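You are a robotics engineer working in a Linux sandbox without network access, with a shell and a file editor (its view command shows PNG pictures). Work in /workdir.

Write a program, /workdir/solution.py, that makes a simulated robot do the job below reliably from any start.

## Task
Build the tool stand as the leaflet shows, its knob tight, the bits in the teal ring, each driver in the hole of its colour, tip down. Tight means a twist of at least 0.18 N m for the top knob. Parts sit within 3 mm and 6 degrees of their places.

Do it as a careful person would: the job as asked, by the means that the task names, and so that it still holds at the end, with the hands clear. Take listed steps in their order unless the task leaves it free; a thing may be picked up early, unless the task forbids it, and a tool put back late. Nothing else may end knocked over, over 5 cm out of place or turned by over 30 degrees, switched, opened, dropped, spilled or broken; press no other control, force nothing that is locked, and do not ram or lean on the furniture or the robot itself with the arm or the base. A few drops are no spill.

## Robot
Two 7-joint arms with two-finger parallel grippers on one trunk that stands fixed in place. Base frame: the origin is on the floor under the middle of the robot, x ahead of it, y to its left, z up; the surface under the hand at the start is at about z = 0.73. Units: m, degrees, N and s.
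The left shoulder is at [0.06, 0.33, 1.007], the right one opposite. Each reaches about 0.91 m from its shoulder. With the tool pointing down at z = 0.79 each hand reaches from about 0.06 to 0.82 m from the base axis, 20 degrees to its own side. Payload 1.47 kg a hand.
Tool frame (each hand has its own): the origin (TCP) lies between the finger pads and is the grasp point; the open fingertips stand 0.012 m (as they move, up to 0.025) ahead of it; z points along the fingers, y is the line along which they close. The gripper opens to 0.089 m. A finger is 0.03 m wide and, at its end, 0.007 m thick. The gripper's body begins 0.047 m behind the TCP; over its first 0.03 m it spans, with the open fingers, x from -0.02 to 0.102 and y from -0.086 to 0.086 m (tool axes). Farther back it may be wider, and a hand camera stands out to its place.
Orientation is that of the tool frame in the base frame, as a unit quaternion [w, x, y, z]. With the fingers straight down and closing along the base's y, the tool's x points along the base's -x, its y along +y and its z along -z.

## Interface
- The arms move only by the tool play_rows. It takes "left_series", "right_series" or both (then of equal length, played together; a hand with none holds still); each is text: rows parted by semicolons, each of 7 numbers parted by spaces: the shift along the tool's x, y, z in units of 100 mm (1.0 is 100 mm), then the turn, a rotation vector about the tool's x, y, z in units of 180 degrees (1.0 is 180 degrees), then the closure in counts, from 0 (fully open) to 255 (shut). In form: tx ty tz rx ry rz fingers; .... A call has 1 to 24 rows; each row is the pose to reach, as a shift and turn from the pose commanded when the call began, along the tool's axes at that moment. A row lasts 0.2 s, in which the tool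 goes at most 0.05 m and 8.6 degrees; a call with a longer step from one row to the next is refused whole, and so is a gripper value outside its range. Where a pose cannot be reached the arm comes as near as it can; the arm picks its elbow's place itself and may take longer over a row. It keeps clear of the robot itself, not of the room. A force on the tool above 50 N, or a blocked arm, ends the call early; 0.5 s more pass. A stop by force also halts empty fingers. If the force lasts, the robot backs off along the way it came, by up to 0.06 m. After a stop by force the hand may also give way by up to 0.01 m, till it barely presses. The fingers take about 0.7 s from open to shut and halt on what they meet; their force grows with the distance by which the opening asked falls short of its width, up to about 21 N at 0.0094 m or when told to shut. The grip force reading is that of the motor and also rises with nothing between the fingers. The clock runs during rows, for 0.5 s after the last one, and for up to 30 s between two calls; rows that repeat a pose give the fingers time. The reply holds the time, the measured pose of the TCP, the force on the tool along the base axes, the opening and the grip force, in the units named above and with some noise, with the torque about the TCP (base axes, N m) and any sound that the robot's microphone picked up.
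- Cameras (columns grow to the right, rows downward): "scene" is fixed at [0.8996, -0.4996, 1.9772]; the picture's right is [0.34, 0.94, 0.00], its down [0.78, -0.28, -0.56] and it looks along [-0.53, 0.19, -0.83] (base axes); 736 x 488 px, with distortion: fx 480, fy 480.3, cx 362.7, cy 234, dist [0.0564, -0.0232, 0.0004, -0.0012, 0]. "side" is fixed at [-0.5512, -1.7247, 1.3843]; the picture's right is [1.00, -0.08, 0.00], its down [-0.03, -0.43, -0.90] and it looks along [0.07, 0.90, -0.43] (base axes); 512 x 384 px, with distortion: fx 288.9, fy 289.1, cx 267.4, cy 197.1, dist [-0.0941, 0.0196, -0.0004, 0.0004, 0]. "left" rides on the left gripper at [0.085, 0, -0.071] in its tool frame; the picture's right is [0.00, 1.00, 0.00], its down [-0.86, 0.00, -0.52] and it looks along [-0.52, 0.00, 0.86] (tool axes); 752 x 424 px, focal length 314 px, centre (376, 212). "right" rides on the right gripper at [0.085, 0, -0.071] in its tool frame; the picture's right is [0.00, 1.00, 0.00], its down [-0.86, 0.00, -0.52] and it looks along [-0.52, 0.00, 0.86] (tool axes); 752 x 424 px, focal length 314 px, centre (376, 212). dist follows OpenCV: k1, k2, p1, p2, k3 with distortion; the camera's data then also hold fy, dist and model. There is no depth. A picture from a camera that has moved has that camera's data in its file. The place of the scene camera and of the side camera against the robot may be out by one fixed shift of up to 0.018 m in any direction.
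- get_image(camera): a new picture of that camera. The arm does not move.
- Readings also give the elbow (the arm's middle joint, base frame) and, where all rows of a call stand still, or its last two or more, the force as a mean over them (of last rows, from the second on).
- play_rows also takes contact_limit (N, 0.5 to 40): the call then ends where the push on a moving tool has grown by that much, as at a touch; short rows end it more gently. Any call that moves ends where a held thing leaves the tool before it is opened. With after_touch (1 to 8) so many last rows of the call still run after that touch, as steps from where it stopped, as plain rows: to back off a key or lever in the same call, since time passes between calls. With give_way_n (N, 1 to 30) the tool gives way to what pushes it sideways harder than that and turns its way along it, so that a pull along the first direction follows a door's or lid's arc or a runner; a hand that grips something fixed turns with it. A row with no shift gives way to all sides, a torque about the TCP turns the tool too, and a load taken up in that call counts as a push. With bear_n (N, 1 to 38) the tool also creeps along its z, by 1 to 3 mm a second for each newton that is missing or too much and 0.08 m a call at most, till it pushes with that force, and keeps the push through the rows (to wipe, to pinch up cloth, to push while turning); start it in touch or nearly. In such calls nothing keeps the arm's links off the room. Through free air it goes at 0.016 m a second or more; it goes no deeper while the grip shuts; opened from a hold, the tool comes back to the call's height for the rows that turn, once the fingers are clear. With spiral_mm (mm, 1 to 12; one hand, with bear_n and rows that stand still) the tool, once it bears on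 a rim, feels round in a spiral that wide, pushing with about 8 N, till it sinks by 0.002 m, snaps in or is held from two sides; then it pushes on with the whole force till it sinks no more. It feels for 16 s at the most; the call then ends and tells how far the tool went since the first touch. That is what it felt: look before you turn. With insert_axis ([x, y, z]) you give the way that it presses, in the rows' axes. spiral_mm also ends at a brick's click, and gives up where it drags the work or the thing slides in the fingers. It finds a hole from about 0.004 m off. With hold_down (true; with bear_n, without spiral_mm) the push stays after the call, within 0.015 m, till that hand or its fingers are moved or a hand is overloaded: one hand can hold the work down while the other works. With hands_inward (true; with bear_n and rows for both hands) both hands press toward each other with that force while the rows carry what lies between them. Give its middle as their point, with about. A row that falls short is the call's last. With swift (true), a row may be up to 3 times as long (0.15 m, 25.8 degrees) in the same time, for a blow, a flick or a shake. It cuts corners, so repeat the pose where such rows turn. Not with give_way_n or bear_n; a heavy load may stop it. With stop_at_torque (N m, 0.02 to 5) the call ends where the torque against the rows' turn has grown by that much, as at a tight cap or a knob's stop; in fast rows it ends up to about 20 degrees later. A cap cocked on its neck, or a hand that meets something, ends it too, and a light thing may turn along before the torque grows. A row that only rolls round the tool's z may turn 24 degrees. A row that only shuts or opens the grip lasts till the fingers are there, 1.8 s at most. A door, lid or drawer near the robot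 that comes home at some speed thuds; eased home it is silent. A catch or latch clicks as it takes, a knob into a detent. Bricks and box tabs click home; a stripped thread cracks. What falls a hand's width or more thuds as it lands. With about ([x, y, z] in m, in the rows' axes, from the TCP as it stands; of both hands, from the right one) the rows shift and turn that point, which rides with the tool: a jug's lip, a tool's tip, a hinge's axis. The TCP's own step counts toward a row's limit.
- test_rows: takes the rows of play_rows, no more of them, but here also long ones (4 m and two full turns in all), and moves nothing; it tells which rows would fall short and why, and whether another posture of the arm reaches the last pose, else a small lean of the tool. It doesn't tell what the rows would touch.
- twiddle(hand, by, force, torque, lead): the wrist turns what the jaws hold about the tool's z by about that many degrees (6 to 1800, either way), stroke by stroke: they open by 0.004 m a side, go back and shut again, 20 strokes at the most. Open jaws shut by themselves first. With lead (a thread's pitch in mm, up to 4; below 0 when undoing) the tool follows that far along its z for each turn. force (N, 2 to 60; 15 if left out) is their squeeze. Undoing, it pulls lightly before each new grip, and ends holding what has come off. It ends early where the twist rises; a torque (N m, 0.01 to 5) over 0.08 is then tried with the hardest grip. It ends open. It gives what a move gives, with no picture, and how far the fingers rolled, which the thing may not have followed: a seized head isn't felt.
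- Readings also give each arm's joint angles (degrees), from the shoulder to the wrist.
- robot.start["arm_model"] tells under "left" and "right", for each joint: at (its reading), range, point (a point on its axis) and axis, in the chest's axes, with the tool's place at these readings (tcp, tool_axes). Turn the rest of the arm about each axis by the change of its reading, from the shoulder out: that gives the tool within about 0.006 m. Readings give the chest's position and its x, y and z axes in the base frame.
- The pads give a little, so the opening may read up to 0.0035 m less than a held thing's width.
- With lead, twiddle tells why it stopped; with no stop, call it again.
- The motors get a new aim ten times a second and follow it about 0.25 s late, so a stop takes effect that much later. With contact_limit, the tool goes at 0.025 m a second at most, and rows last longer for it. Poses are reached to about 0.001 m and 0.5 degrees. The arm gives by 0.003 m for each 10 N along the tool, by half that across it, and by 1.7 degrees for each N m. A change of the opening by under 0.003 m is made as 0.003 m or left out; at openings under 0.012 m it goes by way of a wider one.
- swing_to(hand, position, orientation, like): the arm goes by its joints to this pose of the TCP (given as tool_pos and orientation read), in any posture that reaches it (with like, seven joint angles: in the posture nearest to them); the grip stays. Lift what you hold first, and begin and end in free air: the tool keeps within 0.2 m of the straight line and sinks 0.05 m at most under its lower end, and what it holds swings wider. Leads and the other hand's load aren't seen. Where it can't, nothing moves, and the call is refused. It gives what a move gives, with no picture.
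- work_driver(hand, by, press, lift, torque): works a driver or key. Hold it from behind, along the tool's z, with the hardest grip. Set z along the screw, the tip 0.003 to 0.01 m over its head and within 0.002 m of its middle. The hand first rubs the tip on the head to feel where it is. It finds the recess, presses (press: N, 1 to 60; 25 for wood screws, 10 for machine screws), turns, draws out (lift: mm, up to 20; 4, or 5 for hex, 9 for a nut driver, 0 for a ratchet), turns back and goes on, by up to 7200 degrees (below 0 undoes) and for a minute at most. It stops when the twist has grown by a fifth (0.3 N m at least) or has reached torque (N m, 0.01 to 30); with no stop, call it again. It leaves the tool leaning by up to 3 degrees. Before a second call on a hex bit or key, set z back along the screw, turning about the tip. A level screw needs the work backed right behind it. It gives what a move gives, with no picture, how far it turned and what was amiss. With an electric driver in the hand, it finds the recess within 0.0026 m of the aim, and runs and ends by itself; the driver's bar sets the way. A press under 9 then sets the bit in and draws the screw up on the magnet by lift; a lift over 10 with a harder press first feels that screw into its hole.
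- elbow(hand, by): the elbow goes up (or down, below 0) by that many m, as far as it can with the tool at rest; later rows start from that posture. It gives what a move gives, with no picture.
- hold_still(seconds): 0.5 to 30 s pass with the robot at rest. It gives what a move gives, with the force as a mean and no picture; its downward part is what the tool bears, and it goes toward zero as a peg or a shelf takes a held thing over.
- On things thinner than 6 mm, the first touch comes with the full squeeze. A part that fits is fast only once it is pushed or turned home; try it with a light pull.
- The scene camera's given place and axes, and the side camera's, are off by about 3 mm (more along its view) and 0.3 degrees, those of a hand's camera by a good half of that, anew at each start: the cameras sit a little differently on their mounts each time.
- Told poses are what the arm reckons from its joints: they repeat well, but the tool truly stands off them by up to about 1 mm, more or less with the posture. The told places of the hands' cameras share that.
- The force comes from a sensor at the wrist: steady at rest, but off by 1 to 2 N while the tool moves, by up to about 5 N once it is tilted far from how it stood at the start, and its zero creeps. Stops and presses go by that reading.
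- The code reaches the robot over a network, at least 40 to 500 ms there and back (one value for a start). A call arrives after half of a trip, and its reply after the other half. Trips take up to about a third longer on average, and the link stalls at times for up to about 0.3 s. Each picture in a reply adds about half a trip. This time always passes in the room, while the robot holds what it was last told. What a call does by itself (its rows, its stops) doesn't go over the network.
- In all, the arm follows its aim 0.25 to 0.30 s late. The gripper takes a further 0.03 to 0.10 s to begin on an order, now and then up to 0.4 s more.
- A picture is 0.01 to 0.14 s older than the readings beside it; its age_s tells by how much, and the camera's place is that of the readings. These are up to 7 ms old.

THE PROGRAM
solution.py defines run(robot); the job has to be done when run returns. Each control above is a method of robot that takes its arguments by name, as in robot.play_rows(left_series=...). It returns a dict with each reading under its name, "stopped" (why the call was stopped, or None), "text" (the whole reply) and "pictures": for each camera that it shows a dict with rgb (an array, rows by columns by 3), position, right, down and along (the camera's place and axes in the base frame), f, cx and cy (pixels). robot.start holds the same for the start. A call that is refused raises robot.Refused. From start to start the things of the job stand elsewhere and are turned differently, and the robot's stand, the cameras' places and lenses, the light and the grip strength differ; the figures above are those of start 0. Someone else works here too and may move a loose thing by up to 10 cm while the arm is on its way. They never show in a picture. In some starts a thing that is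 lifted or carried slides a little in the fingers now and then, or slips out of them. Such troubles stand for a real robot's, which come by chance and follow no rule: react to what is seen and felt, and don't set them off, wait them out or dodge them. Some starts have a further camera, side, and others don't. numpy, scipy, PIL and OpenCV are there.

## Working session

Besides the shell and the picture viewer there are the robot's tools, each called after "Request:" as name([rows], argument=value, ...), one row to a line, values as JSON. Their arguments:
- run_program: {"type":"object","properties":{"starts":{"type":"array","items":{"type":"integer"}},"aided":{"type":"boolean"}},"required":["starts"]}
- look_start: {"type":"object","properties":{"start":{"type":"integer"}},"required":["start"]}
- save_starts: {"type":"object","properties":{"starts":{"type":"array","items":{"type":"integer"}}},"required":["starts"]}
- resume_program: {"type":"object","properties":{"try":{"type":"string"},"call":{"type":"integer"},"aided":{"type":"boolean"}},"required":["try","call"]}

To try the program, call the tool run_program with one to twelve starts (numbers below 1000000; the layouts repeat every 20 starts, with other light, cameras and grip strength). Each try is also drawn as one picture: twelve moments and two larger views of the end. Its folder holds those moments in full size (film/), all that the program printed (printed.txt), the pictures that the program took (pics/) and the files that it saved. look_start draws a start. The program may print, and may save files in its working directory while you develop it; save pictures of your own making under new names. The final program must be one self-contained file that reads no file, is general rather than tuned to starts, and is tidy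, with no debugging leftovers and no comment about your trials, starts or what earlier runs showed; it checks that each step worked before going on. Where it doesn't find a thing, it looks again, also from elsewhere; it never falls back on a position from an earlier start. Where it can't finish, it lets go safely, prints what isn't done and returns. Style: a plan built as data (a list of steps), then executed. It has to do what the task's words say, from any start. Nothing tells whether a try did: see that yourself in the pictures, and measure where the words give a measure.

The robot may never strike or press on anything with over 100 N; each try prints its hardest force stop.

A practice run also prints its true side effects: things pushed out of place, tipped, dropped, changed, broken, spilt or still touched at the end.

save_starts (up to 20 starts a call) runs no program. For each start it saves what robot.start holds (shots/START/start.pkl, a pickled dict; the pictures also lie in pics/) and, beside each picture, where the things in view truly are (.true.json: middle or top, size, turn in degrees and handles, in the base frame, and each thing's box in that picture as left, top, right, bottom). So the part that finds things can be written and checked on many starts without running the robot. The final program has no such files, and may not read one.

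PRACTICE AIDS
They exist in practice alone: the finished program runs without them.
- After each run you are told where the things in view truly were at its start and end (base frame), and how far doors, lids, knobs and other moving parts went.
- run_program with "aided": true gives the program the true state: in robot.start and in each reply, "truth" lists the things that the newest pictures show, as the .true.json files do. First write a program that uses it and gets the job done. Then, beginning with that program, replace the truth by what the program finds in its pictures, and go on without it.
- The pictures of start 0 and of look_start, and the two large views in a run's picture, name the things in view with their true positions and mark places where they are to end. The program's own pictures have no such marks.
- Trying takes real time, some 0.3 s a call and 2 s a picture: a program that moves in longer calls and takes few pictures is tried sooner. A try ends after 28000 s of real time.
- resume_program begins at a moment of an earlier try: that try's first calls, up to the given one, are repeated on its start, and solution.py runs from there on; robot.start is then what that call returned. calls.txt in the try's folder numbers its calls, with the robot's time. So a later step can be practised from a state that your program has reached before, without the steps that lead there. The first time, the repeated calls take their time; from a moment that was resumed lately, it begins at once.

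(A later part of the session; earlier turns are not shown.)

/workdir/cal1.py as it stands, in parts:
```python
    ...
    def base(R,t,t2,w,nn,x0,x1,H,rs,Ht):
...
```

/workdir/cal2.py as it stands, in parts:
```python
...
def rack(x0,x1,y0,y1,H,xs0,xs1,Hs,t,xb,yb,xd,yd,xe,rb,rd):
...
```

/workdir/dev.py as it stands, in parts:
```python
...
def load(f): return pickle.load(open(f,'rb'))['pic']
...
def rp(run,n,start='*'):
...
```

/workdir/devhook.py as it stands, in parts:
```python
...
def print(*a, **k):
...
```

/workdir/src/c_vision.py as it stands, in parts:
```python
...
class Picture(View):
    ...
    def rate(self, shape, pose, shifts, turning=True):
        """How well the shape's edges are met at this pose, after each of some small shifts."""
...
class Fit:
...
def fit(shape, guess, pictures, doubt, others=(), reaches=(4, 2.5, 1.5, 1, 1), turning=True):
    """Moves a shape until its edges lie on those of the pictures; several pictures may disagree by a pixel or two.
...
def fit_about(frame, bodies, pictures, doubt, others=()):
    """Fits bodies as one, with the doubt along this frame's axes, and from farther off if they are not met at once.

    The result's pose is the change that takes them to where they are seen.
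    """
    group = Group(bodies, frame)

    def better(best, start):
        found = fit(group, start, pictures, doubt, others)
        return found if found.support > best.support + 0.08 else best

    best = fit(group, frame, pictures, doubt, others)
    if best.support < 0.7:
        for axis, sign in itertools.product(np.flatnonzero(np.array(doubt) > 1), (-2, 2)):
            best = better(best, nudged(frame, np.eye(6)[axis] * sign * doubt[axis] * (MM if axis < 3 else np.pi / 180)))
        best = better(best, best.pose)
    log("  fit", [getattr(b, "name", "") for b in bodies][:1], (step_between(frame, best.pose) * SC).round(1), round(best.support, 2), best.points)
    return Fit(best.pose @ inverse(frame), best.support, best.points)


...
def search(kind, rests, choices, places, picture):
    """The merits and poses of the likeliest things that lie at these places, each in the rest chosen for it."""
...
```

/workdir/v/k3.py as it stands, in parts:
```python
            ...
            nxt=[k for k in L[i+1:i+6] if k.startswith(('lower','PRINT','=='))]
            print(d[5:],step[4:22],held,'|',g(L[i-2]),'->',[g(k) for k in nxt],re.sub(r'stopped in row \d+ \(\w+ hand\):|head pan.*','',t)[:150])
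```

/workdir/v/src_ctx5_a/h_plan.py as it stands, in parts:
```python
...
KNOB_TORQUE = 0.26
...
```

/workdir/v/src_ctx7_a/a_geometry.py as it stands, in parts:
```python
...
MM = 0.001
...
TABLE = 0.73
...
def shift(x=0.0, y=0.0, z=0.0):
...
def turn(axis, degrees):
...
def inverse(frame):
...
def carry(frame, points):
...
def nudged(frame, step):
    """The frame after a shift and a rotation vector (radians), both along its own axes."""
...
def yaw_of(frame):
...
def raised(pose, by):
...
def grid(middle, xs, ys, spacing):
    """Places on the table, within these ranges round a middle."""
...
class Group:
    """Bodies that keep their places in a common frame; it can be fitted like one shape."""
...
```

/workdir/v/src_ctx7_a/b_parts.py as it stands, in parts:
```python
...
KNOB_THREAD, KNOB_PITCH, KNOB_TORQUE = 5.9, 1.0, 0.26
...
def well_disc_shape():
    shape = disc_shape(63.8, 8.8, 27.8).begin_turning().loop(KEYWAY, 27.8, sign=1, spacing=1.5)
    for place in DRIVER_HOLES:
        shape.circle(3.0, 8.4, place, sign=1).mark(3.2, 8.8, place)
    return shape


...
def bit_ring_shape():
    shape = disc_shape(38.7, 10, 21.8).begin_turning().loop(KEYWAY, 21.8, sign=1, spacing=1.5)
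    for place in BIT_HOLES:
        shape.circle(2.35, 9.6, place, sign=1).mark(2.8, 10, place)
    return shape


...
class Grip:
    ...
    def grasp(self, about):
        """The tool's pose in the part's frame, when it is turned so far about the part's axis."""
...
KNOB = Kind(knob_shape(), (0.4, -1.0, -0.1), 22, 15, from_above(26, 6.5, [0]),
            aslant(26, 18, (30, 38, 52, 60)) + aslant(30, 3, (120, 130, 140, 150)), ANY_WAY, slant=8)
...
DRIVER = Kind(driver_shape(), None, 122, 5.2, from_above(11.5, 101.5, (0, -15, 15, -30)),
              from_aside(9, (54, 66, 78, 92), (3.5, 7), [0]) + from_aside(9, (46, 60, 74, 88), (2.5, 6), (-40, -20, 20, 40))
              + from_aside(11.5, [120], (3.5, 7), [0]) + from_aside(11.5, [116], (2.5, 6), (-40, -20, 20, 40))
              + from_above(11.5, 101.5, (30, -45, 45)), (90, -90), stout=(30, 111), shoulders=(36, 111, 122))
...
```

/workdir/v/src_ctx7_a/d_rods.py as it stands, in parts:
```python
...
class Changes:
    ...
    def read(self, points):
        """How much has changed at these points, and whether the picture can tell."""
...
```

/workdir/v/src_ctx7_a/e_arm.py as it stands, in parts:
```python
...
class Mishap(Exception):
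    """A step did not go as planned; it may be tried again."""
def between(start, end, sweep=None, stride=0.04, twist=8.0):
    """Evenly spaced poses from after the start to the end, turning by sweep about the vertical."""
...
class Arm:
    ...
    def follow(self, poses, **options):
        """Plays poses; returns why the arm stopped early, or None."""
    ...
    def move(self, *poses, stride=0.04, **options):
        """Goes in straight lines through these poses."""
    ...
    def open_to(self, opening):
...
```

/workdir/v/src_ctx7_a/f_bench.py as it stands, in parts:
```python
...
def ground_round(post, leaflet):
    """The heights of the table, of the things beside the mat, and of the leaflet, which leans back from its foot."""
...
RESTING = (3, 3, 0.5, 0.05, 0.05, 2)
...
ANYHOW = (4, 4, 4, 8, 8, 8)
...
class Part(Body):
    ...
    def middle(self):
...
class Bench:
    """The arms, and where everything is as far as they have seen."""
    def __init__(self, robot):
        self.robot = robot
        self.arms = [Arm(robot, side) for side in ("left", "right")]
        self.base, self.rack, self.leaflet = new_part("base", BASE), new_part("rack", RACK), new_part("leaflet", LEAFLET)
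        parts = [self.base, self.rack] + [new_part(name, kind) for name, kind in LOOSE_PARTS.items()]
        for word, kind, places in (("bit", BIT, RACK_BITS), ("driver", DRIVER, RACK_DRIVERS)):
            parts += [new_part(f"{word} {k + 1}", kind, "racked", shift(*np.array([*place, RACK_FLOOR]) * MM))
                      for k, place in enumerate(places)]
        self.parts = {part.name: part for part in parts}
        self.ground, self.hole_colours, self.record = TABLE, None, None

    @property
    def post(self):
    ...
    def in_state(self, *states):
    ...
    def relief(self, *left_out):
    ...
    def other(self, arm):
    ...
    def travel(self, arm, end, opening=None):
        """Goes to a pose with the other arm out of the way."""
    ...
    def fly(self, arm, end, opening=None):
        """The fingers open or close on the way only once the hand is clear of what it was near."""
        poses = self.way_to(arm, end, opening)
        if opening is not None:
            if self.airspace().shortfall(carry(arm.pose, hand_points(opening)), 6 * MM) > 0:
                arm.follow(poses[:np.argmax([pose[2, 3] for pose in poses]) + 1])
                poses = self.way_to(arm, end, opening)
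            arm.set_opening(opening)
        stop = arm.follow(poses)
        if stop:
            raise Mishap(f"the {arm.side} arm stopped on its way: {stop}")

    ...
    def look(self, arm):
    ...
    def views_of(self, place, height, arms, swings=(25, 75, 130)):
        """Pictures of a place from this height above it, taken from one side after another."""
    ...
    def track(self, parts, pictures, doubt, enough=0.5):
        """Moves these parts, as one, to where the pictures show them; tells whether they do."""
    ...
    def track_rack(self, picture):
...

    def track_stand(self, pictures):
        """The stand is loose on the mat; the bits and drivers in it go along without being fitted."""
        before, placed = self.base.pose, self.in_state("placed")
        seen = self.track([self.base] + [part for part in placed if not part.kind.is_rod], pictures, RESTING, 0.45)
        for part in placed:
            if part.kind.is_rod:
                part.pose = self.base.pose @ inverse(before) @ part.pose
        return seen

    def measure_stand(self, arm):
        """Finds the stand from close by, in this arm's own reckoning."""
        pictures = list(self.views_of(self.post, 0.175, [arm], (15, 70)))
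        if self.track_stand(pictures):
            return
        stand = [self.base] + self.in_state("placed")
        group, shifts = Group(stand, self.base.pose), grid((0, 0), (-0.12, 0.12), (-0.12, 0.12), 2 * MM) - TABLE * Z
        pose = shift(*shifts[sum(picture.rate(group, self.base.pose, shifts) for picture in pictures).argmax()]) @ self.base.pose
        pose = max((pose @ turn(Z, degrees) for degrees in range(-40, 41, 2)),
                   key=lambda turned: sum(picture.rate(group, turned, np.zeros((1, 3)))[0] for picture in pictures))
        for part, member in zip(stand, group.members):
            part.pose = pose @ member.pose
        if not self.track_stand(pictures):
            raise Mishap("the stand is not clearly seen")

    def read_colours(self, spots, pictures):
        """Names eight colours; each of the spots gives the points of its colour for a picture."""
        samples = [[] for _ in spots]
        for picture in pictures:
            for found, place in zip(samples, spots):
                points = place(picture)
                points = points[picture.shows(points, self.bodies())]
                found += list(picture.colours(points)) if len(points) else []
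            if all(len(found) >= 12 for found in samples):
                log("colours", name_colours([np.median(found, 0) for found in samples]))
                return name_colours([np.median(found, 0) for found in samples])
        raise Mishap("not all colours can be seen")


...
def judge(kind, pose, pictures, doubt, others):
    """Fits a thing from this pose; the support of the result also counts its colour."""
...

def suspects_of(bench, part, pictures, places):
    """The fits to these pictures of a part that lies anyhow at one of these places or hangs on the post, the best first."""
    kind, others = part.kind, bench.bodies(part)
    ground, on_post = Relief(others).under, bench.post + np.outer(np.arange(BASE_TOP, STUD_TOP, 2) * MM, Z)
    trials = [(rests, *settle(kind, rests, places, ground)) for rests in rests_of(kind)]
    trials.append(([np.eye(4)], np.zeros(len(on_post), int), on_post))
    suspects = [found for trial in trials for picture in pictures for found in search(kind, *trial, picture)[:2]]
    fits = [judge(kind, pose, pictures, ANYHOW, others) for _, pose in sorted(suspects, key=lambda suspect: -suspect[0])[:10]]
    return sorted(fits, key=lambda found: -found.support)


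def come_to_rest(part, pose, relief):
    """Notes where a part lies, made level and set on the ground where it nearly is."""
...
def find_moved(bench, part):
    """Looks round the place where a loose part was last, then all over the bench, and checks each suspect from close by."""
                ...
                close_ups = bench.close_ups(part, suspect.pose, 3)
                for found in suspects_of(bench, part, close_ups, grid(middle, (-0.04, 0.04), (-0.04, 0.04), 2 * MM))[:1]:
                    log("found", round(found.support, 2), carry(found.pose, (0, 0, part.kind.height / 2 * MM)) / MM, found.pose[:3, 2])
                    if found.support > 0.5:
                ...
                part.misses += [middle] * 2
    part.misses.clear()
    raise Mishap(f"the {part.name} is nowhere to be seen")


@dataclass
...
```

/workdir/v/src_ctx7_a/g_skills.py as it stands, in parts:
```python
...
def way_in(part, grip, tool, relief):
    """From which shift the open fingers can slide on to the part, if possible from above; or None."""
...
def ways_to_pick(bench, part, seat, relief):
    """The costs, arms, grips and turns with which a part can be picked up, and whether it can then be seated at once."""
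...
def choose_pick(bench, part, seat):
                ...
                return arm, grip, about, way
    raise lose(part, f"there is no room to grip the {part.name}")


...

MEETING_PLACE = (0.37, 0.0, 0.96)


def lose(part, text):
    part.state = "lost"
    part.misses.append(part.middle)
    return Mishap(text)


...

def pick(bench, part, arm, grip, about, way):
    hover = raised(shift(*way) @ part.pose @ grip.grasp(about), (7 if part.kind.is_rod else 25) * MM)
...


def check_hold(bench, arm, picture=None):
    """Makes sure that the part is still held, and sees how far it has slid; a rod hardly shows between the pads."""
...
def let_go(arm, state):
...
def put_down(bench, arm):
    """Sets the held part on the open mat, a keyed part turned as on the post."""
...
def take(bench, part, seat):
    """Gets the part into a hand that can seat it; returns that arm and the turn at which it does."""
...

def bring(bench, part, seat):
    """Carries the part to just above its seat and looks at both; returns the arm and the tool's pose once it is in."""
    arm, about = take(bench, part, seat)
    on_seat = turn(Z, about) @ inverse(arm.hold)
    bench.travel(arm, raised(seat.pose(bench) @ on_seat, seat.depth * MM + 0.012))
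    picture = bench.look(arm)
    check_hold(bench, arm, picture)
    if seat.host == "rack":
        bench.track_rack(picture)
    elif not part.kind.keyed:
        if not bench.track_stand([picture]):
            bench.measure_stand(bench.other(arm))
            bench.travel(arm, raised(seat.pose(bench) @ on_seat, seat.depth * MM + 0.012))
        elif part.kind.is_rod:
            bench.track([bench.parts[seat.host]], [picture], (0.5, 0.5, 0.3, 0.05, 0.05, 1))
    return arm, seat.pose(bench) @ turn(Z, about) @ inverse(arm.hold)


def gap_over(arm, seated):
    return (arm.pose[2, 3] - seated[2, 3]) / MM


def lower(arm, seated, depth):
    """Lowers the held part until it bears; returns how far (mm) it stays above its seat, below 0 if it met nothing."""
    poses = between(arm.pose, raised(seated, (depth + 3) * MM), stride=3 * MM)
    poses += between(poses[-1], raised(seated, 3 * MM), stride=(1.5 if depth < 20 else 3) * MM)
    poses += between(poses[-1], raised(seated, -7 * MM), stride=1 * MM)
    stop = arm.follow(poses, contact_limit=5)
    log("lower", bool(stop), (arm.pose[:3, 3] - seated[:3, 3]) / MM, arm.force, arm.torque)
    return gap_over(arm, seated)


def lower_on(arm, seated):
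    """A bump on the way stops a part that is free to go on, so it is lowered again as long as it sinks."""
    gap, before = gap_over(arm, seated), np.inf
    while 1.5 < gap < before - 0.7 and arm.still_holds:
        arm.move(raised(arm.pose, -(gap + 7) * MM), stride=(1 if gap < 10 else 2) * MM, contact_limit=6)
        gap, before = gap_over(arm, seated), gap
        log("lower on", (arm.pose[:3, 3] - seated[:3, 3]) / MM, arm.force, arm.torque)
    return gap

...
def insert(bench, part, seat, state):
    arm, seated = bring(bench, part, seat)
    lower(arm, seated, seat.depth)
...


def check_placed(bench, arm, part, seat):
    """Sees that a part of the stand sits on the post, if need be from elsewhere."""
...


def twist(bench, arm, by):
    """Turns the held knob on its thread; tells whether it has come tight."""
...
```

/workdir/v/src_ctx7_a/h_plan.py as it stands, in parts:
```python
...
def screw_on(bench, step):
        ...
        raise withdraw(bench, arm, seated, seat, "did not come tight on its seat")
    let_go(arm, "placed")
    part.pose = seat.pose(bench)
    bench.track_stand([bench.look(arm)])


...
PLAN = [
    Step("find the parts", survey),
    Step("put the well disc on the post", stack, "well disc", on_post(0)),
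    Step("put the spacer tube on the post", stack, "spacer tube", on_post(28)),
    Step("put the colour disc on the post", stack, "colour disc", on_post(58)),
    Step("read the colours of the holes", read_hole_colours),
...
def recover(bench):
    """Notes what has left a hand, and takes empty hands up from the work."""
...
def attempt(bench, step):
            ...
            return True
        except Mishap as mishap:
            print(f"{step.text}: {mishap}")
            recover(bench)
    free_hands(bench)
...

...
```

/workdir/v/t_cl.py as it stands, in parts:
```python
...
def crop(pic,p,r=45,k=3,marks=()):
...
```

```bash
cd /workdir && cat > v/k4.py <<'E'
import sys,re; sys.path.insert(0,'/workdir')
exec(open('v/t_views.py').read().split("if __name__")[0])
def log(*a): pass
S=[]
for d in sorted(glob.glob('runs/02[35]*_start*')):
    L=open(d+'/log.txt').read().split('\n'); step=''
    for i,l in enumerate(L[:-3]):
        if l.startswith('== '): step=l[3:]
        m=re.search(r'#(\d+) pic (\w+)',l)
        if m and step.startswith('put bit') and L[i+2].startswith("  fit ['teal"):
            pic,e=rp(int(d[5:8]),int(m.group(1)),d.split('start')[1])
            ring=[t for t in e['truth'] if t['name']=='bit ring'][0]
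            S.append((pic,e['world'],np.array(ring['centre'])))
o=[]
for pic,w,t in S:
    b=Bench(R)
    for n,(p,s) in w.items(): b.parts[n].pose,b.parts[n].state=p,s
    for _ in range(3): b.track_stand([pic])
    b.track([b.parts['teal ring']],[pic],(0.5,0.5,0.3,0.05,0.05,1))
    o.append((t-b.parts['teal ring'].middle)@pic.tool[:3,:3]/MM)
print(np.mean(o,0),np.median(o,0),np.std(o,0))
E
python3 v/k4.py; sed -i 's/disc_shape(38.7, 10, 21.8)/disc_shape(38.95, 10, 21.8)/; s/shape.circle(2.35, 9.6, place, sign=1)/shape.circle(2.35, 9.8, place, sign=1)/; s/disc_shape(63.8, 8.8, 27.8)/disc_shape(64, 8.8, 27.8)/' src/b_parts.py; python3 v/k4.py
```

```text
[ 0.21 -0.04  0.34] [ 0.28 -0.01  0.21] [0.6  0.61 0.51]
[ 0.56 -0.04 -0.03] [ 0.64 -0.   -0.12] [0.6  0.62 0.54]
```

```bash
cd /workdir && python3 - <<'E'
def sub(p,a,b,n=1):
    s=open(p).read(); assert s.count(a)>=1,(p,a); open(p,'w').write(s.replace(a,b) if n==0 else s.replace(a,b,n))
g='src/g_skills.py'; h='src/h_plan.py'; f='src/f_bench.py'; c='src/c_vision.py'
s=open(g).read()
a=s.index('def bring(')
s=s[:a]+'''def bring(bench, part, seat):
    """Carries the part to just above its seat and looks at both; returns the arm and the part's pose once it is home."""
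    arm, about = take(bench, part, seat)
    on_seat = turn(Z, about) @ inverse(arm.hold)
    bench.travel(arm, raised(seat.pose(bench) @ on_seat, seat.depth * MM + 0.012))
    picture = bench.look(arm)
    check_hold(bench, arm, picture)
    if seat.host == "rack":
        bench.track_rack(picture)
    elif not part.kind.keyed:
        if not bench.track_stand([picture]):
            bench.measure_stand(bench.other(arm))
            bench.travel(arm, raised(seat.pose(bench) @ on_seat, seat.depth * MM + 0.012))
        elif part.kind.is_rod:
            bench.track([bench.parts[seat.host]], [picture], (0.5, 0.5, 0.3, 0.05, 0.05, 1))
    return arm, seat.pose(bench) @ turn(Z, about)


def gap_over(arm, home):
    return (arm.pose @ arm.hold - home)[2, 3] / MM


def lower(arm, home, depth):
    """Lowers the held part until it bears; returns how far (mm) it stays above its seat, below 0 if it met nothing."""
    seated = home @ inverse(arm.hold)
    poses = between(arm.pose, raised(seated, (depth + 3) * MM), stride=3 * MM)
    poses += between(poses[-1], raised(seated, 3 * MM), stride=(1.5 if depth < 20 else 3) * MM)
    poses += between(poses[-1], raised(seated, -7 * MM), stride=1 * MM)
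    stop = arm.follow(poses, contact_limit=5)
    log("lower", bool(stop), (arm.pose[:3, 3] - seated[:3, 3]) / MM, arm.force, arm.torque)
    return gap_over(arm, home)


def lower_on(arm, home):
    """A bump on the way stops a part that is free to go on, so it is lowered again as long as it sinks."""
    gap, before = gap_over(arm, home), np.inf
    while 1.5 < gap < before - 0.7 and arm.still_holds:
        arm.move(raised(arm.pose, -(gap + 7) * MM), stride=(1 if gap < 10 else 2) * MM, contact_limit=6)
        gap, before = gap_over(arm, home), gap
        log("lower on", (arm.pose @ arm.hold - home)[:3, 3] / MM, arm.force, arm.torque)
    return gap


def feel_round(arm, width):
    """Feels round for the opening with the held part."""
    arm.follow([arm.pose] * 2, bear_n=8, spiral_mm=width, insert_axis=(-arm.pose[2, :3]).tolist())
    log("spiral", arm.force, arm.torque)


def withdraw(bench, arm, home, seat, text):
    """Lifts a part off a seat that it did not go into. It is put down so that it is taken anew; a driver goes by the rack."""
    part = arm.load
    arm.move(raised(arm.pose, max(seat.depth - gap_over(arm, home) + 8, 5) * MM), stride=5 * MM)
    if part.kind is not DRIVER or seat.host == "rack":
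        put_down(bench, arm)
    return Mishap(f"the {part.name} {text}")


def insert(bench, part, seat, state):
    """A part that bears too early may have slid in the fingers; with a rod, that shows only once it is let go."""
    arm, home = bring(bench, part, seat)
    lower(arm, home, seat.depth)
    if lower_on(arm, home) > seat.slack:
        check_hold(bench, arm)
    if gap_over(arm, home) > seat.slack:
        feel_round(arm, 2 if part.kind is DRIVER else 3.5)
    gap = lower_on(arm, home)
    if not arm.still_holds:
        raise Mishap(f"the {part.name} slipped out of the fingers")
    if not -5.5 < gap < (LONGEST_SLIDE if part.kind.is_rod else seat.slack):
        raise withdraw(bench, arm, home, seat, "did not go home")
    let_go(arm, state)
    part.pose = seat.pose(bench)
    return arm


'''+s[s.index('def check_placed'):s.index('def twist')].rstrip('\n')+'\n'
s=s.replace('MEETING_PLACE = (0.37, 0.0, 0.96)\n','MEETING_PLACE = (0.37, 0.0, 0.96)\nLONGEST_SLIDE = 10\n')
s=s.replace('''def pick(bench, part, arm, grip, about, way):''','''def twist(bench, arm, by, torque):
    """Turns the held knob on its thread; tells whether the twist has reached this torque."""
    reply = arm.read(bench.robot.twiddle(hand=arm.side, by=by, force=15, torque=torque, lead=np.copysign(KNOB_PITCH, by)))
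    log("twist", reply["stopped"])
    if not arm.still_holds:
        raise Mishap("the knob slipped out of the fingers")
    return "torque asked" in (reply["stopped"] or "")


def unscrew(bench, arm):
    """Turns the knob back until it follows a light pull; one that does not is left on its thread."""
    for _ in range(6):
        arm.open_to(0)
        start = arm.pose
        if not arm.move(raised(start, 5 * MM), stride=0.5 * MM, contact_limit=4):
            return
        arm.move(start)
        twist(bench, arm, -720, 2 * KNOB_TORQUE)
    let_go(arm, "lost")
    raise Mishap("the knob does not come off")


def pick(bench, part, arm, grip, about, way):''')
s=s.replace('''    part.misses.clear()
    if part.kind.is_rod and lean_of''','''    part.misses.clear()
    if part.kind is KNOB and np.linalg.norm(part.middle[:2] - bench.post[:2]) < 8 * MM:
        unscrew(bench, arm)
    if part.kind.is_rod and lean_of''')
s=s.replace('''    raise lose(part, f"there is no room to grip the {part.name}")''','''    part.state = "lost"
    raise Mishap(f"there is no room to grip the {part.name}")''')
open(g,'w').write(s)
s=open(h).read()
a=s.index('    arm, seated = bring(bench, part, seat)'); b=s.index('    let_go(arm, "placed")\n    part.pose = seat.pose(bench)\n    bench.track_stand')
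s=s[:a]+'''    arm, home = bring(bench, part, seat)
    if lower(arm, home, seat.depth) > KNOB_THREAD + 1.3:
        feel_round(arm, 3)
    check_hold(bench, arm)
    if abs(gap_over(arm, home) - KNOB_THREAD) > 3:
        raise withdraw(bench, arm, home, seat, "did not meet its thread")
    tight = any(gap_over(arm, home) > -4 and twist(bench, arm, 900, KNOB_TORQUE) for _ in range(6))
    if not tight or gap_over(arm, home) > seat.slack:
        unscrew(bench, arm)
        raise withdraw(bench, arm, home, seat, "did not come tight on its seat")
'''+s[b:]
s=s.replace('''        except Mishap as mishap:
            print(f"{step.text}: {mishap}")
            recover(bench)''','''        except (Mishap, bench.robot.Refused) as mishap:
            print(f"{step.text}: {mishap}")
            recover(bench)''')
open(h,'w').write(s)
sub(c,'''    best = fit(group, frame, pictures, doubt, others)
    if best.support < 0.7:
        for axis, sign in itertools.product(np.flatnonzero(np.array(doubt) > 1), (-2, 2)):
            best = better(best, nudged(frame, np.eye(6)[axis] * sign * doubt[axis] * (MM if axis < 3 else np.pi / 180)))
        best = better(best, best.pose)
''','''    best, centre = fit(group, frame, pictures, doubt, others), frame
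    for _ in range(2):
        if best.support < 0.65:
            for axis, sign in itertools.product(np.flatnonzero(np.array(doubt) > 1), (-2, 2)):
                best = better(best, nudged(centre, np.eye(6)[axis] * sign * doubt[axis] * (MM if axis < 3 else np.pi / 180)))
            best = better(best, best.pose)
            centre = best.pose
''')
sub(f,'''    def track_stand(self, pictures):''','''    def track_stand(self, pictures, doubt=RESTING):''')
sub(f,'''pictures, RESTING, 0.45)
        for part in placed''','''pictures, doubt, 0.45)
        for part in placed''')
a=open(f).read(); i=a.index('    def measure_stand'); j=a.index('    def read_colours')
a=a[:i]+'''    def measure_stand(self, arm):
        """Finds the stand from close by, in this arm's own reckoning. The bare post shows only faintly how it is turned."""
        pictures = list(self.views_of(self.post, 0.175, [arm], (15, 70))) or list(self.views_of(self.post, 0.175, [self.other(arm)]))
        if pictures and not self.track_stand(pictures):
            stand = [self.base] + self.in_state("placed")
            group, shifts = Group(stand, self.base.pose), grid((0, 0), (-0.12, 0.12), (-0.12, 0.12), 2 * MM) - TABLE * Z
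            pose = shift(*shifts[sum(picture.rate(group, self.base.pose, shifts) for picture in pictures).argmax()]) @ self.base.pose
            pose = max((pose @ turn(Z, degrees) for degrees in range(-40, 41, 2)),
                       key=lambda turned: sum(picture.rate(group, turned, np.zeros((1, 3)))[0] for picture in pictures))
            for part, member in zip(stand, group.members):
                part.pose = pose @ member.pose
        if not all(self.track_stand(pictures, (*RESTING[:5], 6)) for _ in range(2)):
            raise Mishap("the stand is not clearly seen")

'''+a[j:]
open(f,'w').write(a)
sub(f,'''        stop = arm.follow(poses)
        if stop:
''','''        stop = arm.follow(poses, **self.care)
        if stop:
            if "force" in stop or "blocked" in stop:
                self.care = {"contact_limit": 10}
''')
sub(f,'''        self.ground, self.hole_colours, self.record = TABLE, None, None
''','''        self.ground, self.hole_colours, self.record, self.care = TABLE, None, None, {}
''')
sub(f,'''        """The fingers open or close on the way only once the hand is clear of what it was near."""''','''        """The fingers open or close only once the hand is clear of what it was near. After a bump, all goes gently."""''')
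E
W=175 ./lg.sh 025_start31 "== put the colour disc" "== read the colours" | grep -v "^option" | sed 's/J\[[^]]*\]//; s/head pan.*//' | head -48
```

```text
== put the colour disc on the post
   state s076
   #80 t162 play16 l [0.4135, 0.1169, 0.9064] o0.0888 F[0.0, 0.3, 0.0]  
   #81 pic left 
   #82 t164 play9 l [0.4194, 0.0928, 0.9064] o0.0888 F[0.0, 0.5, 0.1]  
   #83 pic left 
  fit ['base'] [-0.1 -0.   0.  -0.  -0.   0. ] 0.88 841
   #84 t168 play10 l [0.4999, 0.2707, 0.8086] o0.0497 F[0.1, 0.4, 0.0]  
   #85 pic left 
  fit ['colour disc'] [ 0.4  0.5  0.5 -0.   0.   0. ] 0.79 451
   #86 t172 play13 l [0.5003, 0.2709, 0.7629] o0.0497 F[-0.1, 0.0, 0.0]  
   #87 t174 play2 l [0.5002, 0.2709, 0.7628] o0.0321 F[0.1, 0.1, 0.2]  
gripped 0.0321 [0.1 0.1 0.2]
back out [0. 0. 4.]
   #88 t175 play3 l [0.4996, 0.2709, 0.7826] o0.0321 F[0.0, 0.2, -1.1]  
   #89 pic left TRUE-held(tool) [-0.1  0.2  0. ] tilt 0 mine 0 dyaw -0
  fit [''] [-0.1  0.   0.  -0.   0.1  0.2] 0.75 401
   #91 t178 play10 l [0.4437, 0.119, 0.9029] o0.0 F[-0.1, 0.1, 0.0]  row 9 : the held thing left the tool
PRINT put the colour disc on the post: the left arm stopped on its way: row 9 : the held thing left the tool; the commanded pose is now the measured one
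back out [0. 0. 4.]
   #92 t179 play5 l [0.4433, 0.119, 0.9433] o0.0 F[0.1, 0.3, -0.3]  
   #93 t183 play14 l [0.4031, 0.1222, 0.9496] o0.0888 F[0.0, 0.3, 0.0]  
   #94 pic left  TRUE [0.482, 0.211, 0.757] tilt 15
suspect 0.82 [481.46 210.35 757.62] [0.11 0.24 0.96]
   #96 t208 play23 l [0.4978, 0.2045, 0.8414] o0.0888 F[0.3, 0.1, 0.1]  
   #97 pic left 
   #99 t212 play10 l [0.4944, 0.2216, 0.8416] o0.0888 F[0.0, 0.3, -0.2]  
   #100 pic left 
   #102 t214 play10 l [0.4787, 0.2264, 0.8418] o0.0888 F[0.1, 0.2, -0.2]  
   #103 pic left 
found 0.5 [480.31 206.33 741.83] [-0.08 -0.18 -0.98]
suspect 0.82 [481.47 210.35 757.61] [0.11 0.24 0.96]
   #104 t231 play24 l [0.4293, 0.12, 0.9276] o0.0888 F[0.3, 0.2, -0.1]  
   #105 t233 play8 l [0.4147, 0.0899, 0.9508] o0.0888 F[0.0, 0.3, 0.0]  
   #106 pic left  TRUE [0.482, 0.211, 0.757] tilt 15
suspect 0.85 [481.32 210.8  757.5 ] [0.1  0.24 0.96]
suspect 0.79 [479.37 206.79 742.06] [-0.1  -0.24 -0.96]
   #108 t249 play17 l [0.5177, 0.1926, 0.8433] o0.0888 F[-0.1, 0.4, -0.2]  
   #109 pic left 
   #111 t252 play10 l [0.5102, 0.2333, 0.8446] o0.0888 F[0.4, 0.3, -0.2]  
   #112 pic left 
   #114 t255 play10 l [0.4725, 0.2463, 0.8446] o0.0888 F[0.3, 0.1, -0.1]  
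   #115 pic left 
found 0.43 [479.7  206.91 743.97] [-0.18 -0.17 -0.97]
   #116 t272 play24 l [0.452, 0.0784, 0.9501] o0.0888 F[0.2, 0.4, -0.2]  
   #117 t273 play1 l [0.452, 0.0793, 0.9501] o0.0888 F[0.4, 0.1, 0.0]  
   #118 pic left  TRUE [0.482, 0.211, 0.757] tilt 15
suspect 0.87 [479.2  206.06 742.97] [-0.11 -0.24 -0.97]
```

```bash
cd /workdir && python3 - <<'E'
def sub(p,a,b):
    s=open(p).read(); assert s.count(a)==1,(p,a); open(p,'w').write(s.replace(a,b))
f='src/f_bench.py'
sub(f,'def suspects_of(bench, part, pictures, places):','def suspects_of(bench, part, pictures, places, guesses=()):')
sub(f,'''    fits = [judge(kind, pose, pictures, ANYHOW, others) for _, pose in sorted(suspects, key=lambda suspect: -suspect[0])[:10]]
    return sorted(fits, key=lambda found: -found.support)
''','''    poses = [*guesses, *(pose for _, pose in sorted(suspects, key=lambda suspect: -suspect[0])[:10])]
    fits = sorted((judge(kind, pose, pictures, ANYHOW, others) for pose in poses), key=lambda found: -found.support)
    over = shift(z=(kind.shape.rods[0][4] if kind.keyed else kind.height * MM)) @ turn(Y, 180)
    fits += [judge(kind, found.pose @ over, pictures, ANYHOW, others) for found in fits[:1]]
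    return sorted(fits, key=lambda found: -found.support)
''')
sub(f,'''                for found in suspects_of(bench, part, close_ups, grid(middle, (-0.04, 0.04), (-0.04, 0.04), 2 * MM))[:1]:''',
'''                places = grid(middle, (-0.04, 0.04), (-0.04, 0.04), 2 * MM)
                for found in suspects_of(bench, part, close_ups, places, [suspect.pose])[:1] if close_ups else []:''')
E
cat > v/k1.py <<'E'
import sys,re; sys.path.insert(0,'/workdir')
exec(open('v/t_views.py').read().split("if __name__")[0])
def world(run,n,st):
    pic,e=rp(run,n,st); b=Bench(R)
    for q,(p,s) in e['world'].items(): b.parts[q].pose,b.parts[q].state=p,s
    return b
b=world(25,94,31); part=b.parts['colour disc']
for far,close in ((94,(97,100,103)),(106,(109,112,115)),(118,(109,112,115))):
    t=time.time()
    S=suspects_of(b,part,[rp(25,far,31)[0]],grid(b.post,(-0.25,0.22),(-0.42,0.42),3*MM))
    for f in S[:3]: print(round(f.support,2),carry(f.pose,(0,0,.011))/MM,f.pose[:3,2])
    m=carry(S[0].pose,(0,0,.011))
    C=suspects_of(b,part,[rp(25,n,31)[0] for n in close],grid(m,(-.04,.04),(-.04,.04),2*MM),[S[0].pose])
    for f in C[:3]: print('   ',round(f.support,2),carry(f.pose,(0,0,.011))/MM,f.pose[:3,2],round(yaw_of(f.pose)))
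    print(time.time()-t)
print([t for t in rp(25,94,31)[1]['truth'] if 'colour' in t['name']])
come_to_rest(part,C[0].pose,b.relief(part)); print(part.middle)
seat=PLAN[3].seat
for o in ways_to_pick(b,part,seat,b.relief(part))[:6]: print(round(o[0],1),o[1].side,o[2].tilt,o[3:],way_in(part,o[2],part.pose@o[2].grasp(o[3]),b.relief(part)))
E
python3 v/k1.py
```

```text
0.82 [481.46 210.35 757.62] [0.11 0.24 0.96]
0.82 [481.47 210.35 757.61] [0.11 0.24 0.96]
0.8 [478.88 205.76 743.11] [-0.11 -0.24 -0.97]
    0.8 [479.56 205.31 742.02] [-0.1  -0.24 -0.97] 6
    0.79 [481.15 209.46 757.7 ] [0.1  0.24 0.97] -7
    0.45 [480.86 207.71 743.05] [-0.08 -0.17 -0.98] -131
35.635318994522095
0.85 [481.31 210.79 757.53] [0.1  0.24 0.96]
0.79 [479.26 206.34 742.47] [-0.1  -0.24 -0.96]
0.79 [478.55 205.1  741.38] [-0.08 -0.21 -0.98]
    0.82 [481.17 209.68 758.01] [0.1  0.24 0.97] -7
    0.77 [479.87 205.78 742.31] [-0.1  -0.24 -0.97] 179
    0.48 [479.49 206.66 743.8 ] [-0.18 -0.18 -0.97] 10
34.0226469039917
0.86 [479.2  206.06 742.94] [-0.11 -0.24 -0.97]
0.86 [481.07 211.38 757.32] [0.1  0.24 0.97]
0.85 [481.04 211.06 757.74] [0.1  0.24 0.97]
    0.82 [481.17 209.68 758.  ] [0.1  0.24 0.97] -7
    0.81 [479.79 205.8  742.29] [-0.11 -0.24 -0.97] 51
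    0.49 [480.1  206.65 743.92] [-0.04 -0.19 -0.98] -104
29.745085954666138
[{'name': 'colour disc', 'centre': [0.482, 0.211, 0.757], 'size': [0.128, 0.128, 0.022], 'yaw': -97.0, 'tilt': 15, 'foot_top_z': [0.726, 0.789]}]
[0.48 0.21 0.76]
3.5 left 0 (90, True) [ 0.   -0.    0.03]
3.8 left 0 (80, True) [ 0.   -0.    0.03]
4.7 left 0 (70, True) [-0.    0.    0.03]
5.0 left 0 (100, True) [0.   0.   0.03]
5.4 left -15 (90, True) [ 0.   -0.    0.02]
6.5 left -15 (100, True) [0.   0.   0.02]
```

```bash
cd /workdir && python3 - <<'E'
def sub(p,a,b):
    s=open(p).read(); assert s.count(a)==1,(p,a); open(p,'w').write(s.replace(a,b))
f='src/f_bench.py'
sub(f,'''    fits = sorted((judge(kind, pose, pictures, ANYHOW, others) for pose in poses), key=lambda found: -found.support)
    over = shift(z=(kind.shape.rods[0][4] if kind.keyed else kind.height * MM)) @ turn(Y, 180)
    fits += [judge(kind, found.pose @ over, pictures, ANYHOW, others) for found in fits[:1]]
    return sorted(fits, key=lambda found: -found.support)
''','''    fits = [judge(kind, pose, pictures, ANYHOW, others) for pose in poses]
    if fits:
        over = shift(z=kind.shape.rods[0][4] if kind.keyed else kind.height * MM) @ turn(Y, 180)
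        fits.append(judge(kind, max(fits, key=lambda found: found.support).pose @ over, pictures, ANYHOW, others))
    return sorted(fits, key=lambda found: -found.support - 0.04 * kind.keyed * found.pose[2, 2])
''')
sub(f,'''    """The fits to these pictures of a part that lies anyhow at one of these places or hangs on the post, the best first."""''',
'''    """The fits to these pictures of a part that lies anyhow at one of these places or hangs on the post, the best first.

    A disc with its hub up also passes for one with its hub down, but not the other way round.
    """''')
E
tail -25 runs/025_start34/log.txt | sed 's/J\[[^]]*\]//; s/head pan.*//' | cut -c1-170
python3 - <<'E'
import pickle,glob,numpy as np
np.set_printoptions(suppress=True,precision=1,linewidth=200)
for f in sorted(glob.glob('/workdir/runs/025_start*/c0*.pkl')):
    c=pickle.load(open(f,'rb')); t=c['truth']; m,mid,ax=c['suspect']
    e=pickle.load(open(f.rsplit('/',1)[0]+'/p%03d.pkl'%c['close'][0],'rb')) if c['close'] else None
    post=e['world']['base'][0][:3,3] if e else 0; rack=e['world']['rack'][0][:3,3] if e else 0
    print(f[23:-4],c['name'][:3]+c['name'][-1],'m%.1f'%m, 'd%.0f'%(np.linalg.norm(mid-t['centre'])*1e3) if t and mid is not None else '-', ('rack',((t['centre']-rack)*1e3).round(),'tilt',t['tilt'],'r%.0f'%(1e3*np.linalg.norm((t['centre']-post)[:2]))) if t else None,len(c['close']))
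E
```

```text
   #730 t1783 play24 l [0.412, 0.0736, 0.941] o0.0888 F[-0.8, 0.4, 0.2]  
   #731 t1784 play2 l [0.4152, 0.0669, 0.9361] o0.0888 F[-0.3, 0.4, 0.3]  
   #732 pic left  TRUE [0.4, -0.203, 0.756] tilt 0 TRUE [0.398, -0.182, 0.748] tilt 0 TRUE [0.454, -0.054, 0.732] tilt 90 TRUE [0.411, -0.095, 0.744] tilt 0 TRUE [0.383, 
   #733 t1791 play24 l [0.3016, 0.4117, 1.0405] o0.0888 F[-0.3, 0.3, 0.0]  
   #734 t1792 play2 l [0.3007, 0.4198, 1.04] o0.0888 F[-0.2, 0.5, 0.0]  
   #736 t1797 play19 r [0.3627, 0.0478, 0.9176] o0.0888 F[0.2, -0.8, -0.3]  
   #737 pic right  TRUE [0.392, -0.064, 0.732] tilt 90 TRUE [0.4, -0.203, 0.756] tilt 0 TRUE [0.398, -0.182, 0.748] tilt 0 TRUE [0.411, -0.095, 0.744] tilt 0 TRUE [0.383,
SAMPLE driver 3 2.16 [377.94  17.31 835.26] ([0.383, 0.012, 0.816], 18, -12.0)
== driver 1
   state s736
option 2.3 True right 320 Grip(width=11.5, height=np.float64(101.5), tilt=0, offset=0, depth=0, cost=0.0, roll=0) [ 0.01  0.01 28.  ]
   #738 t1804 play19 r [0.2967, -0.4199, 1.0391] o0.0888 F[0.8, -0.6, -0.3]  
   #741 t1808 play12 r [0.4799, -0.2481, 0.8953] o0.0193 F[0.7, -0.7, -0.2]  
   #742 pic right  TRUE [0.4, -0.203, 0.756] tilt 0 TRUE [0.383, 0.012, 0.816] tilt 18
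  fit ['rack'] [-0.9 -0.4 -0.4  0.  -0.  -0. ] 0.92 234
   #743 t1812 play10 r [0.478, -0.2488, 0.8594] o0.0193 F[0.5, -0.7, -0.2]  
   #744 t1813 play2 r [0.4781, -0.2489, 0.8595] o0.0115 F[0.7, -0.7, -0.1]  
gripped 0.0115 [ 0.7 -0.7 -0.1]
   #745 t1815 play6 r [0.4777, -0.2496, 0.9158] o0.0115 F[0.6, -1.0, -0.6]  
   #747 t1819 play12 r [0.4893, 0.012, 0.9502] o0.026 F[0.9, -0.8, -0.3]  
   #748 t1820 play2 r [0.4894, 0.0117, 0.9503] o0.0123 F[0.9, -1.1, 0.0]  
DROP driver 1 [52.97 -0.14 93.93]
   #749 t1822 play3 l [0.2999, 0.4188, 1.0401] o0.0888 F[-0.1, 0.1, 0.6]  
   #750 t1826 play18 r [0.2977, -0.4186, 1.0379] o0.012 F[0.7, -0.8, -0.3]  
real 1692 cpu 212
27/c0168 bit6 m2.2 d2 ('rack', array([125., 321.,   2.]), 'tilt', 90, 'r144') 3
27/c0220 bit5 m1.2 d312 ('rack', array([-1., 37., 18.]), 'tilt', 0, 'r173') 5
27/c0278 bit4 m3.6 d2 ('rack', array([ 11., 122.,   2.]), 'tilt', 90, 'r87') 3
27/c0332 bit3 m2.3 - None 5
27/c0390 bit2 m2.0 d2 ('rack', array([  1., -55.,  14.]), 'tilt', 90, 'r263') 5
27/c0449 bit1 m2.5 d1 ('rack', array([  5., -18.,  14.]), 'tilt', 90, 'r226') 5
27/c0538 dri7 m0.4 d259 ('rack', array([112.,  19.,  66.]), 'tilt', 2, 'r200') 5
27/c0595 dri6 m2.3 d14 ('rack', array([ 37., 334.,   6.]), 'tilt', 89, 'r129') 2
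28/c0236 bit6 m0.9 d497 ('rack', array([-1., 63., 20.]), 'tilt', 0, 'r148') 3
28/c0289 bit5 m1.7 d3 ('rack', array([-1., 43., 22.]), 'tilt', 29, 'r166') 3
28/c0345 bit4 m2.1 d2 ('rack', array([ 8., 95.,  4.]), 'tilt', 90, 'r114') 4
28/c0401 bit3 m2.8 d2 ('rack', array([ 49., 123.,  16.]), 'tilt', 0, 'r81') 3
28/c0455 bit2 m2.1 d1 ('rack', array([23., 12.,  7.]), 'tilt', 90, 'r195') 5
28/c0515 bit1 m3.6 d1 ('rack', array([-41.,  67.,   3.]), 'tilt', 90, 'r160') 3
28/c0603 dri2 m3.3 d11 ('rack', array([-38., 110.,   7.]), 'tilt', 89, 'r124') 5
28/c0664 dri6 m2.2 d10 ('rack', array([ 72., 116.,   6.]), 'tilt', 89, 'r94') 5
29/c0161 bit6 m1.0 d195 ('rack', array([-1., 62., 18.]), 'tilt', 10, 'r150') 5
29/c0221 bit5 m2.4 d4 ('rack', array([37., 79.,  2.]), 'tilt', 90, 'r126') 4
29/c0279 bit4 m3.1 d3 ('rack', array([ 3., 54., 14.]), 'tilt', 90, 'r157') 5
29/c0339 bit3 m2.7 d3 ('rack', array([-0., -1., 14.]), 'tilt', 90, 'r211') 5
29/c0401 bit2 m1.3 - None 5
29/c0461 bit1 m2.6 - None 5
29/c0553 dri8 m2.5 d15 ('rack', array([12., 66., 18.]), 'tilt', 102, 'r143') 5
29/c0615 dri6 m1.9 d8 ('rack', array([162., 121.,   5.]), 'tilt', 89, 'r147') 4
30/c0202 bit6 m0.6 d415 ('rack', array([-0., 62., 19.]), 'tilt', 0, 'r149') 5
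30/c0265 bit5 m2.8 d4 ('rack', array([ 25., 105.,   2.]), 'tilt', 90, 'r102') 5
30/c0329 bit4 m1.8 d2 ('rack', array([ 47., 222., 112.]), 'tilt', 90, 'r18') 5
30/c0391 bit3 m2.7 d3 ('rack', array([  2., -12.,  15.]), 'tilt', 90, 'r221') 5
30/c0456 bit2 m1.6 d93 ('rack', array([-1., 12., 14.]), 'tilt', 90, 'r198') 5
30/c0519 bit1 m2.6 d3 ('rack', array([ 56., 156.,  30.]), 'tilt', 90, 'r53') 5
30/c0615 dri5 m2.6 d10 ('rack', array([38., 66., 10.]), 'tilt', 94, 'r140') 5
30/c0680 dri6 m2.3 d214 ('rack', array([30., 70., 10.]), 'tilt', 94, 'r137') 5
32/c0164 bit6 m0.7 d324 ('rack', array([ 0., 62., 19.]), 'tilt', 0, 'r149') 5
32/c0222 bit5 m2.5 d1 ('rack', array([ 34., 117.,  14.]), 'tilt', 0, 'r90') 5
32/c0280 bit4 m2.6 d4 ('rack', array([ 45., 296.,   3.]), 'tilt', 90, 'r90') 5
32/c0340 bit3 m2.6 d2 ('rack', array([ 49., 163.,  96.]), 'tilt', 0, 'r44') 5
32/c0399 bit2 m2.2 d1 ('rack', array([ 10., 141.,  14.]), 'tilt', 0, 'r73') 5
32/c0457 bit1 m2.9 - None 5
32/c0547 dri6 m2.3 d6 ('rack', array([49., 99.,  6.]), 'tilt', 89, 'r107') 5
32/c0607 dri2 m2.3 d17 ('rack', array([138., 126.,   6.]), 'tilt', 89, 'r125') 5
34/c0275 bit6 m2.6 d3 ('rack', array([ 11., 100.,  14.]), 'tilt', 0, 'r109') 5
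34/c0338 bit5 m1.8 d51 ('rack', array([ 54., 141.,   2.]), 'tilt', 90, 'r67') 5
34/c0399 bit4 m1.7 d98 ('rack', array([-1., 13., 18.]), 'tilt', 0, 'r197') 5
34/c0463 bit3 m2.0 d120 ('rack', array([ 0., -8., 26.]), 'tilt', 0, 'r217') 5
34/c0529 bit2 m2.2 - None 5
34/c0591 bit1 m2.4 d2 ('rack', array([ -7., 132.,   2.]), 'tilt', 90, 'r88') 5
34/c0685 dri3 m2.2 d21 ('rack', array([-17., 208.,  86.]), 'tilt', 18, 'r55') 5
35/c0163 bit6 m2.3 d2 ('rack', array([ 54., 230., 112.]), 'tilt', 90, 'r29') 4
35/c0220 bit5 m2.6 d1 ('rack', array([21., 83., 15.]), 'tilt', 0, 'r123') 5
35/c0282 bit4 m1.4 d4 ('rack', array([ 15., 137.,  15.]), 'tilt', 0, 'r72') 5
35/c0340 bit3 m2.5 d3 ('rack', array([19., 56., 12.]), 'tilt', 68, 'r152') 5
35/c0398 bit2 m1.8 d12 ('rack', array([23., 51., 10.]), 'tilt', 110, 'r156') 5
35/c0458 bit1 m2.7 d1 ('rack', array([ 24., 177., 117.]), 'tilt', 15, 'r33') 5
35/c0546 dri5 m2.4 d17 ('rack', array([211.,  90.,   6.]), 'tilt', 89, 'r205') 5
35/c0602 dri7 m0.8 d148 ('rack', array([114.,  17.,  66.]), 'tilt', 2, 'r202') 3
36/c0205 bit6 m3.1 d5 ('rack', array([  9., 130.,   2.]), 'tilt', 90, 'r83') 5
36/c0260 bit5 m1.9 d1 ('rack', array([164., 235.,   2.]), 'tilt', 90, 'r127') 5
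36/c0317 bit4 m2.0 d124 ('rack', array([-0., 13., 18.]), 'tilt', 0, 'r198') 5
36/c0370 bit3 m2.9 d1 ('rack', array([ 49., 163.,  96.]), 'tilt', 0, 'r43') 5
36/c0425 bit2 m2.7 d6 ('rack', array([ -0., 134.,   5.]), 'tilt', 76, 'r83') 5
36/c0482 bit1 m2.3 d8 ('rack', array([ 2., -3., 14.]), 'tilt', 90, 'r213') 5
36/c0570 dri8 m2.1 d15 ('rack', array([-160.,  303.,    5.]), 'tilt', 89, 'r223') 5
36/c0629 dri2 m2.6 d13 ('rack', array([181., 260.,   5.]), 'tilt', 89, 'r151') 5
38/c0169 bit6 m2.2 d2 ('rack', array([ 24., 138.,  15.]), 'tilt', 0, 'r68') 5
38/c0231 bit5 m2.2 d3 ('rack', array([206., 113.,   3.]), 'tilt', 90, 'r189') 5
38/c0294 bit4 m1.4 d133 ('rack', array([-1., 13., 19.]), 'tilt', 0, 'r196') 5
38/c0360 bit3 m2.9 d2 ('rack', array([ 37., 124.,  15.]), 'tilt', 0, 'r79') 5
38/c0422 bit2 m1.3 d182 ('rack', array([ -0., -37.,  19.]), 'tilt', 0, 'r245') 5
38/c0487 bit1 m2.4 - None 5
38/c0583 dri3 m3.1 d10 ('rack', array([ 6., 83.,  9.]), 'tilt', 92, 'r126') 5
38/c0644 dri8 m1.3 d146 ('rack', array([114.,  54.,  65.]), 'tilt', 2, 'r167') 5
39/c0191 bit6 m2.2 d4 ('rack', array([ 80., 275.,   3.]), 'tilt', 90, 'r81') 5
39/c0248 bit5 m3.0 d14 ('rack', array([22., 87., 15.]), 'tilt', 0, 'r120') 5
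39/c0306 bit4 m2.8 d35 ('rack', array([ 17., 124.,  15.]), 'tilt', 0, 'r85') 5
39/c0361 bit3 m2.6 d109 ('rack', array([  0., -12.,  19.]), 'tilt', 0, 'r220') 5
39/c0420 bit2 m3.4 d5 ('rack', array([-28.,  74.,   2.]), 'tilt', 90, 'r148') 3
39/c0477 bit1 m2.6 d54 ('rack', array([ 4., 44., 14.]), 'tilt', 90, 'r165') 5
39/c0572 dri7 m2.5 d7 ('rack', array([ 56., 113.,   5.]), 'tilt', 89, 'r92') 3
39/c0626 dri2 m3.2 d12 ('rack', array([ 80., 221., 114.]), 'tilt', 90, 'r42') 3
```

```bash
cd /workdir && cat > v/ds.py <<'E'
import sys,re; sys.path.insert(0,'/workdir')
exec(open('v/t_views.py').read().split("if __name__")[0])
exec(open('v/t_cl.py').read().split("exec(open('dev.py').read())")[1].split("if __name__")[0])
def log(*a): pass
def samples(word='bit'):
    out=[]
    for f in sorted(glob.glob('/workdir/runs/025_start*/c0*.pkl')):
        c=pickle.load(open(f,'rb'))
        if c['name'].startswith(word): c['st']=int(f[23:25]); c['run']=25; c['id']=f[23:25]+'/'+f[-7:-4]; out.append(c)
    return out
def world(c):
    e=rp(c['run'],c['close'][0],c['st'])[1]; b=Bench(R)
    for q,(p,s) in e['world'].items(): b.parts[q].pose,b.parts[q].state,b.parts[q].colour=p,s,e['colours'][q]
    part=b.parts[c['name']]; part.state,part.pose='lost',c['last']
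    b.leaflet.pose=c['leaflet']; b.ground=ground_round(b.post,c['leaflet']) if c['leaflet'] is not None else TABLE
    return b,part
def taxis(t): return carry(turn(Z,t['yaw']+90)@turn(Y,t['tilt']),Z)
def closes(c): return [rp(c['run'],n,c['st'])[0] for n in c['close']]
E
cat > v/k1.py <<'E'
exec(open('/workdir/v/ds.py').read())
want=sys.argv[1:]
rows=[]
for c in samples():
    if c['id'] in want:
        t=c['truth']; p=np.array(t['centre']); a=taxis(t); print(c['id'],t['tilt'],t['yaw'],t['size'],t['foot_top_z'])
        ims=[crop(q,p,r=42,k=3,marks=[([p+.017*a],(0,0,255)),([p-.017*a],(255,0,0))]) for q in closes(c)]
        rows.append(np.hstack(ims+[np.zeros_like(ims[0])]*(5-len(ims))))
cv2.imwrite('v/o.png',np.vstack(rows))
E
python3 v/k1.py 27/390 28/455 29/279 30/265 32/222 35/340
```

```text
27/390 90 -157.0 [0.004, 0.004, 0.028] [0.741, 0.747]
28/455 90 -5.0 [0.004, 0.004, 0.028] [0.733, 0.739]
29/279 90 -86.0 [0.004, 0.004, 0.028] [0.741, 0.747]
30/265 90 -16.0 [0.004, 0.004, 0.028] [0.729, 0.735]
32/222 0 -100.0 [0.004, 0.004, 0.028] [0.73, 0.758]
35/340 68 94.0 [0.004, 0.004, 0.028] [0.733, 0.749]
```

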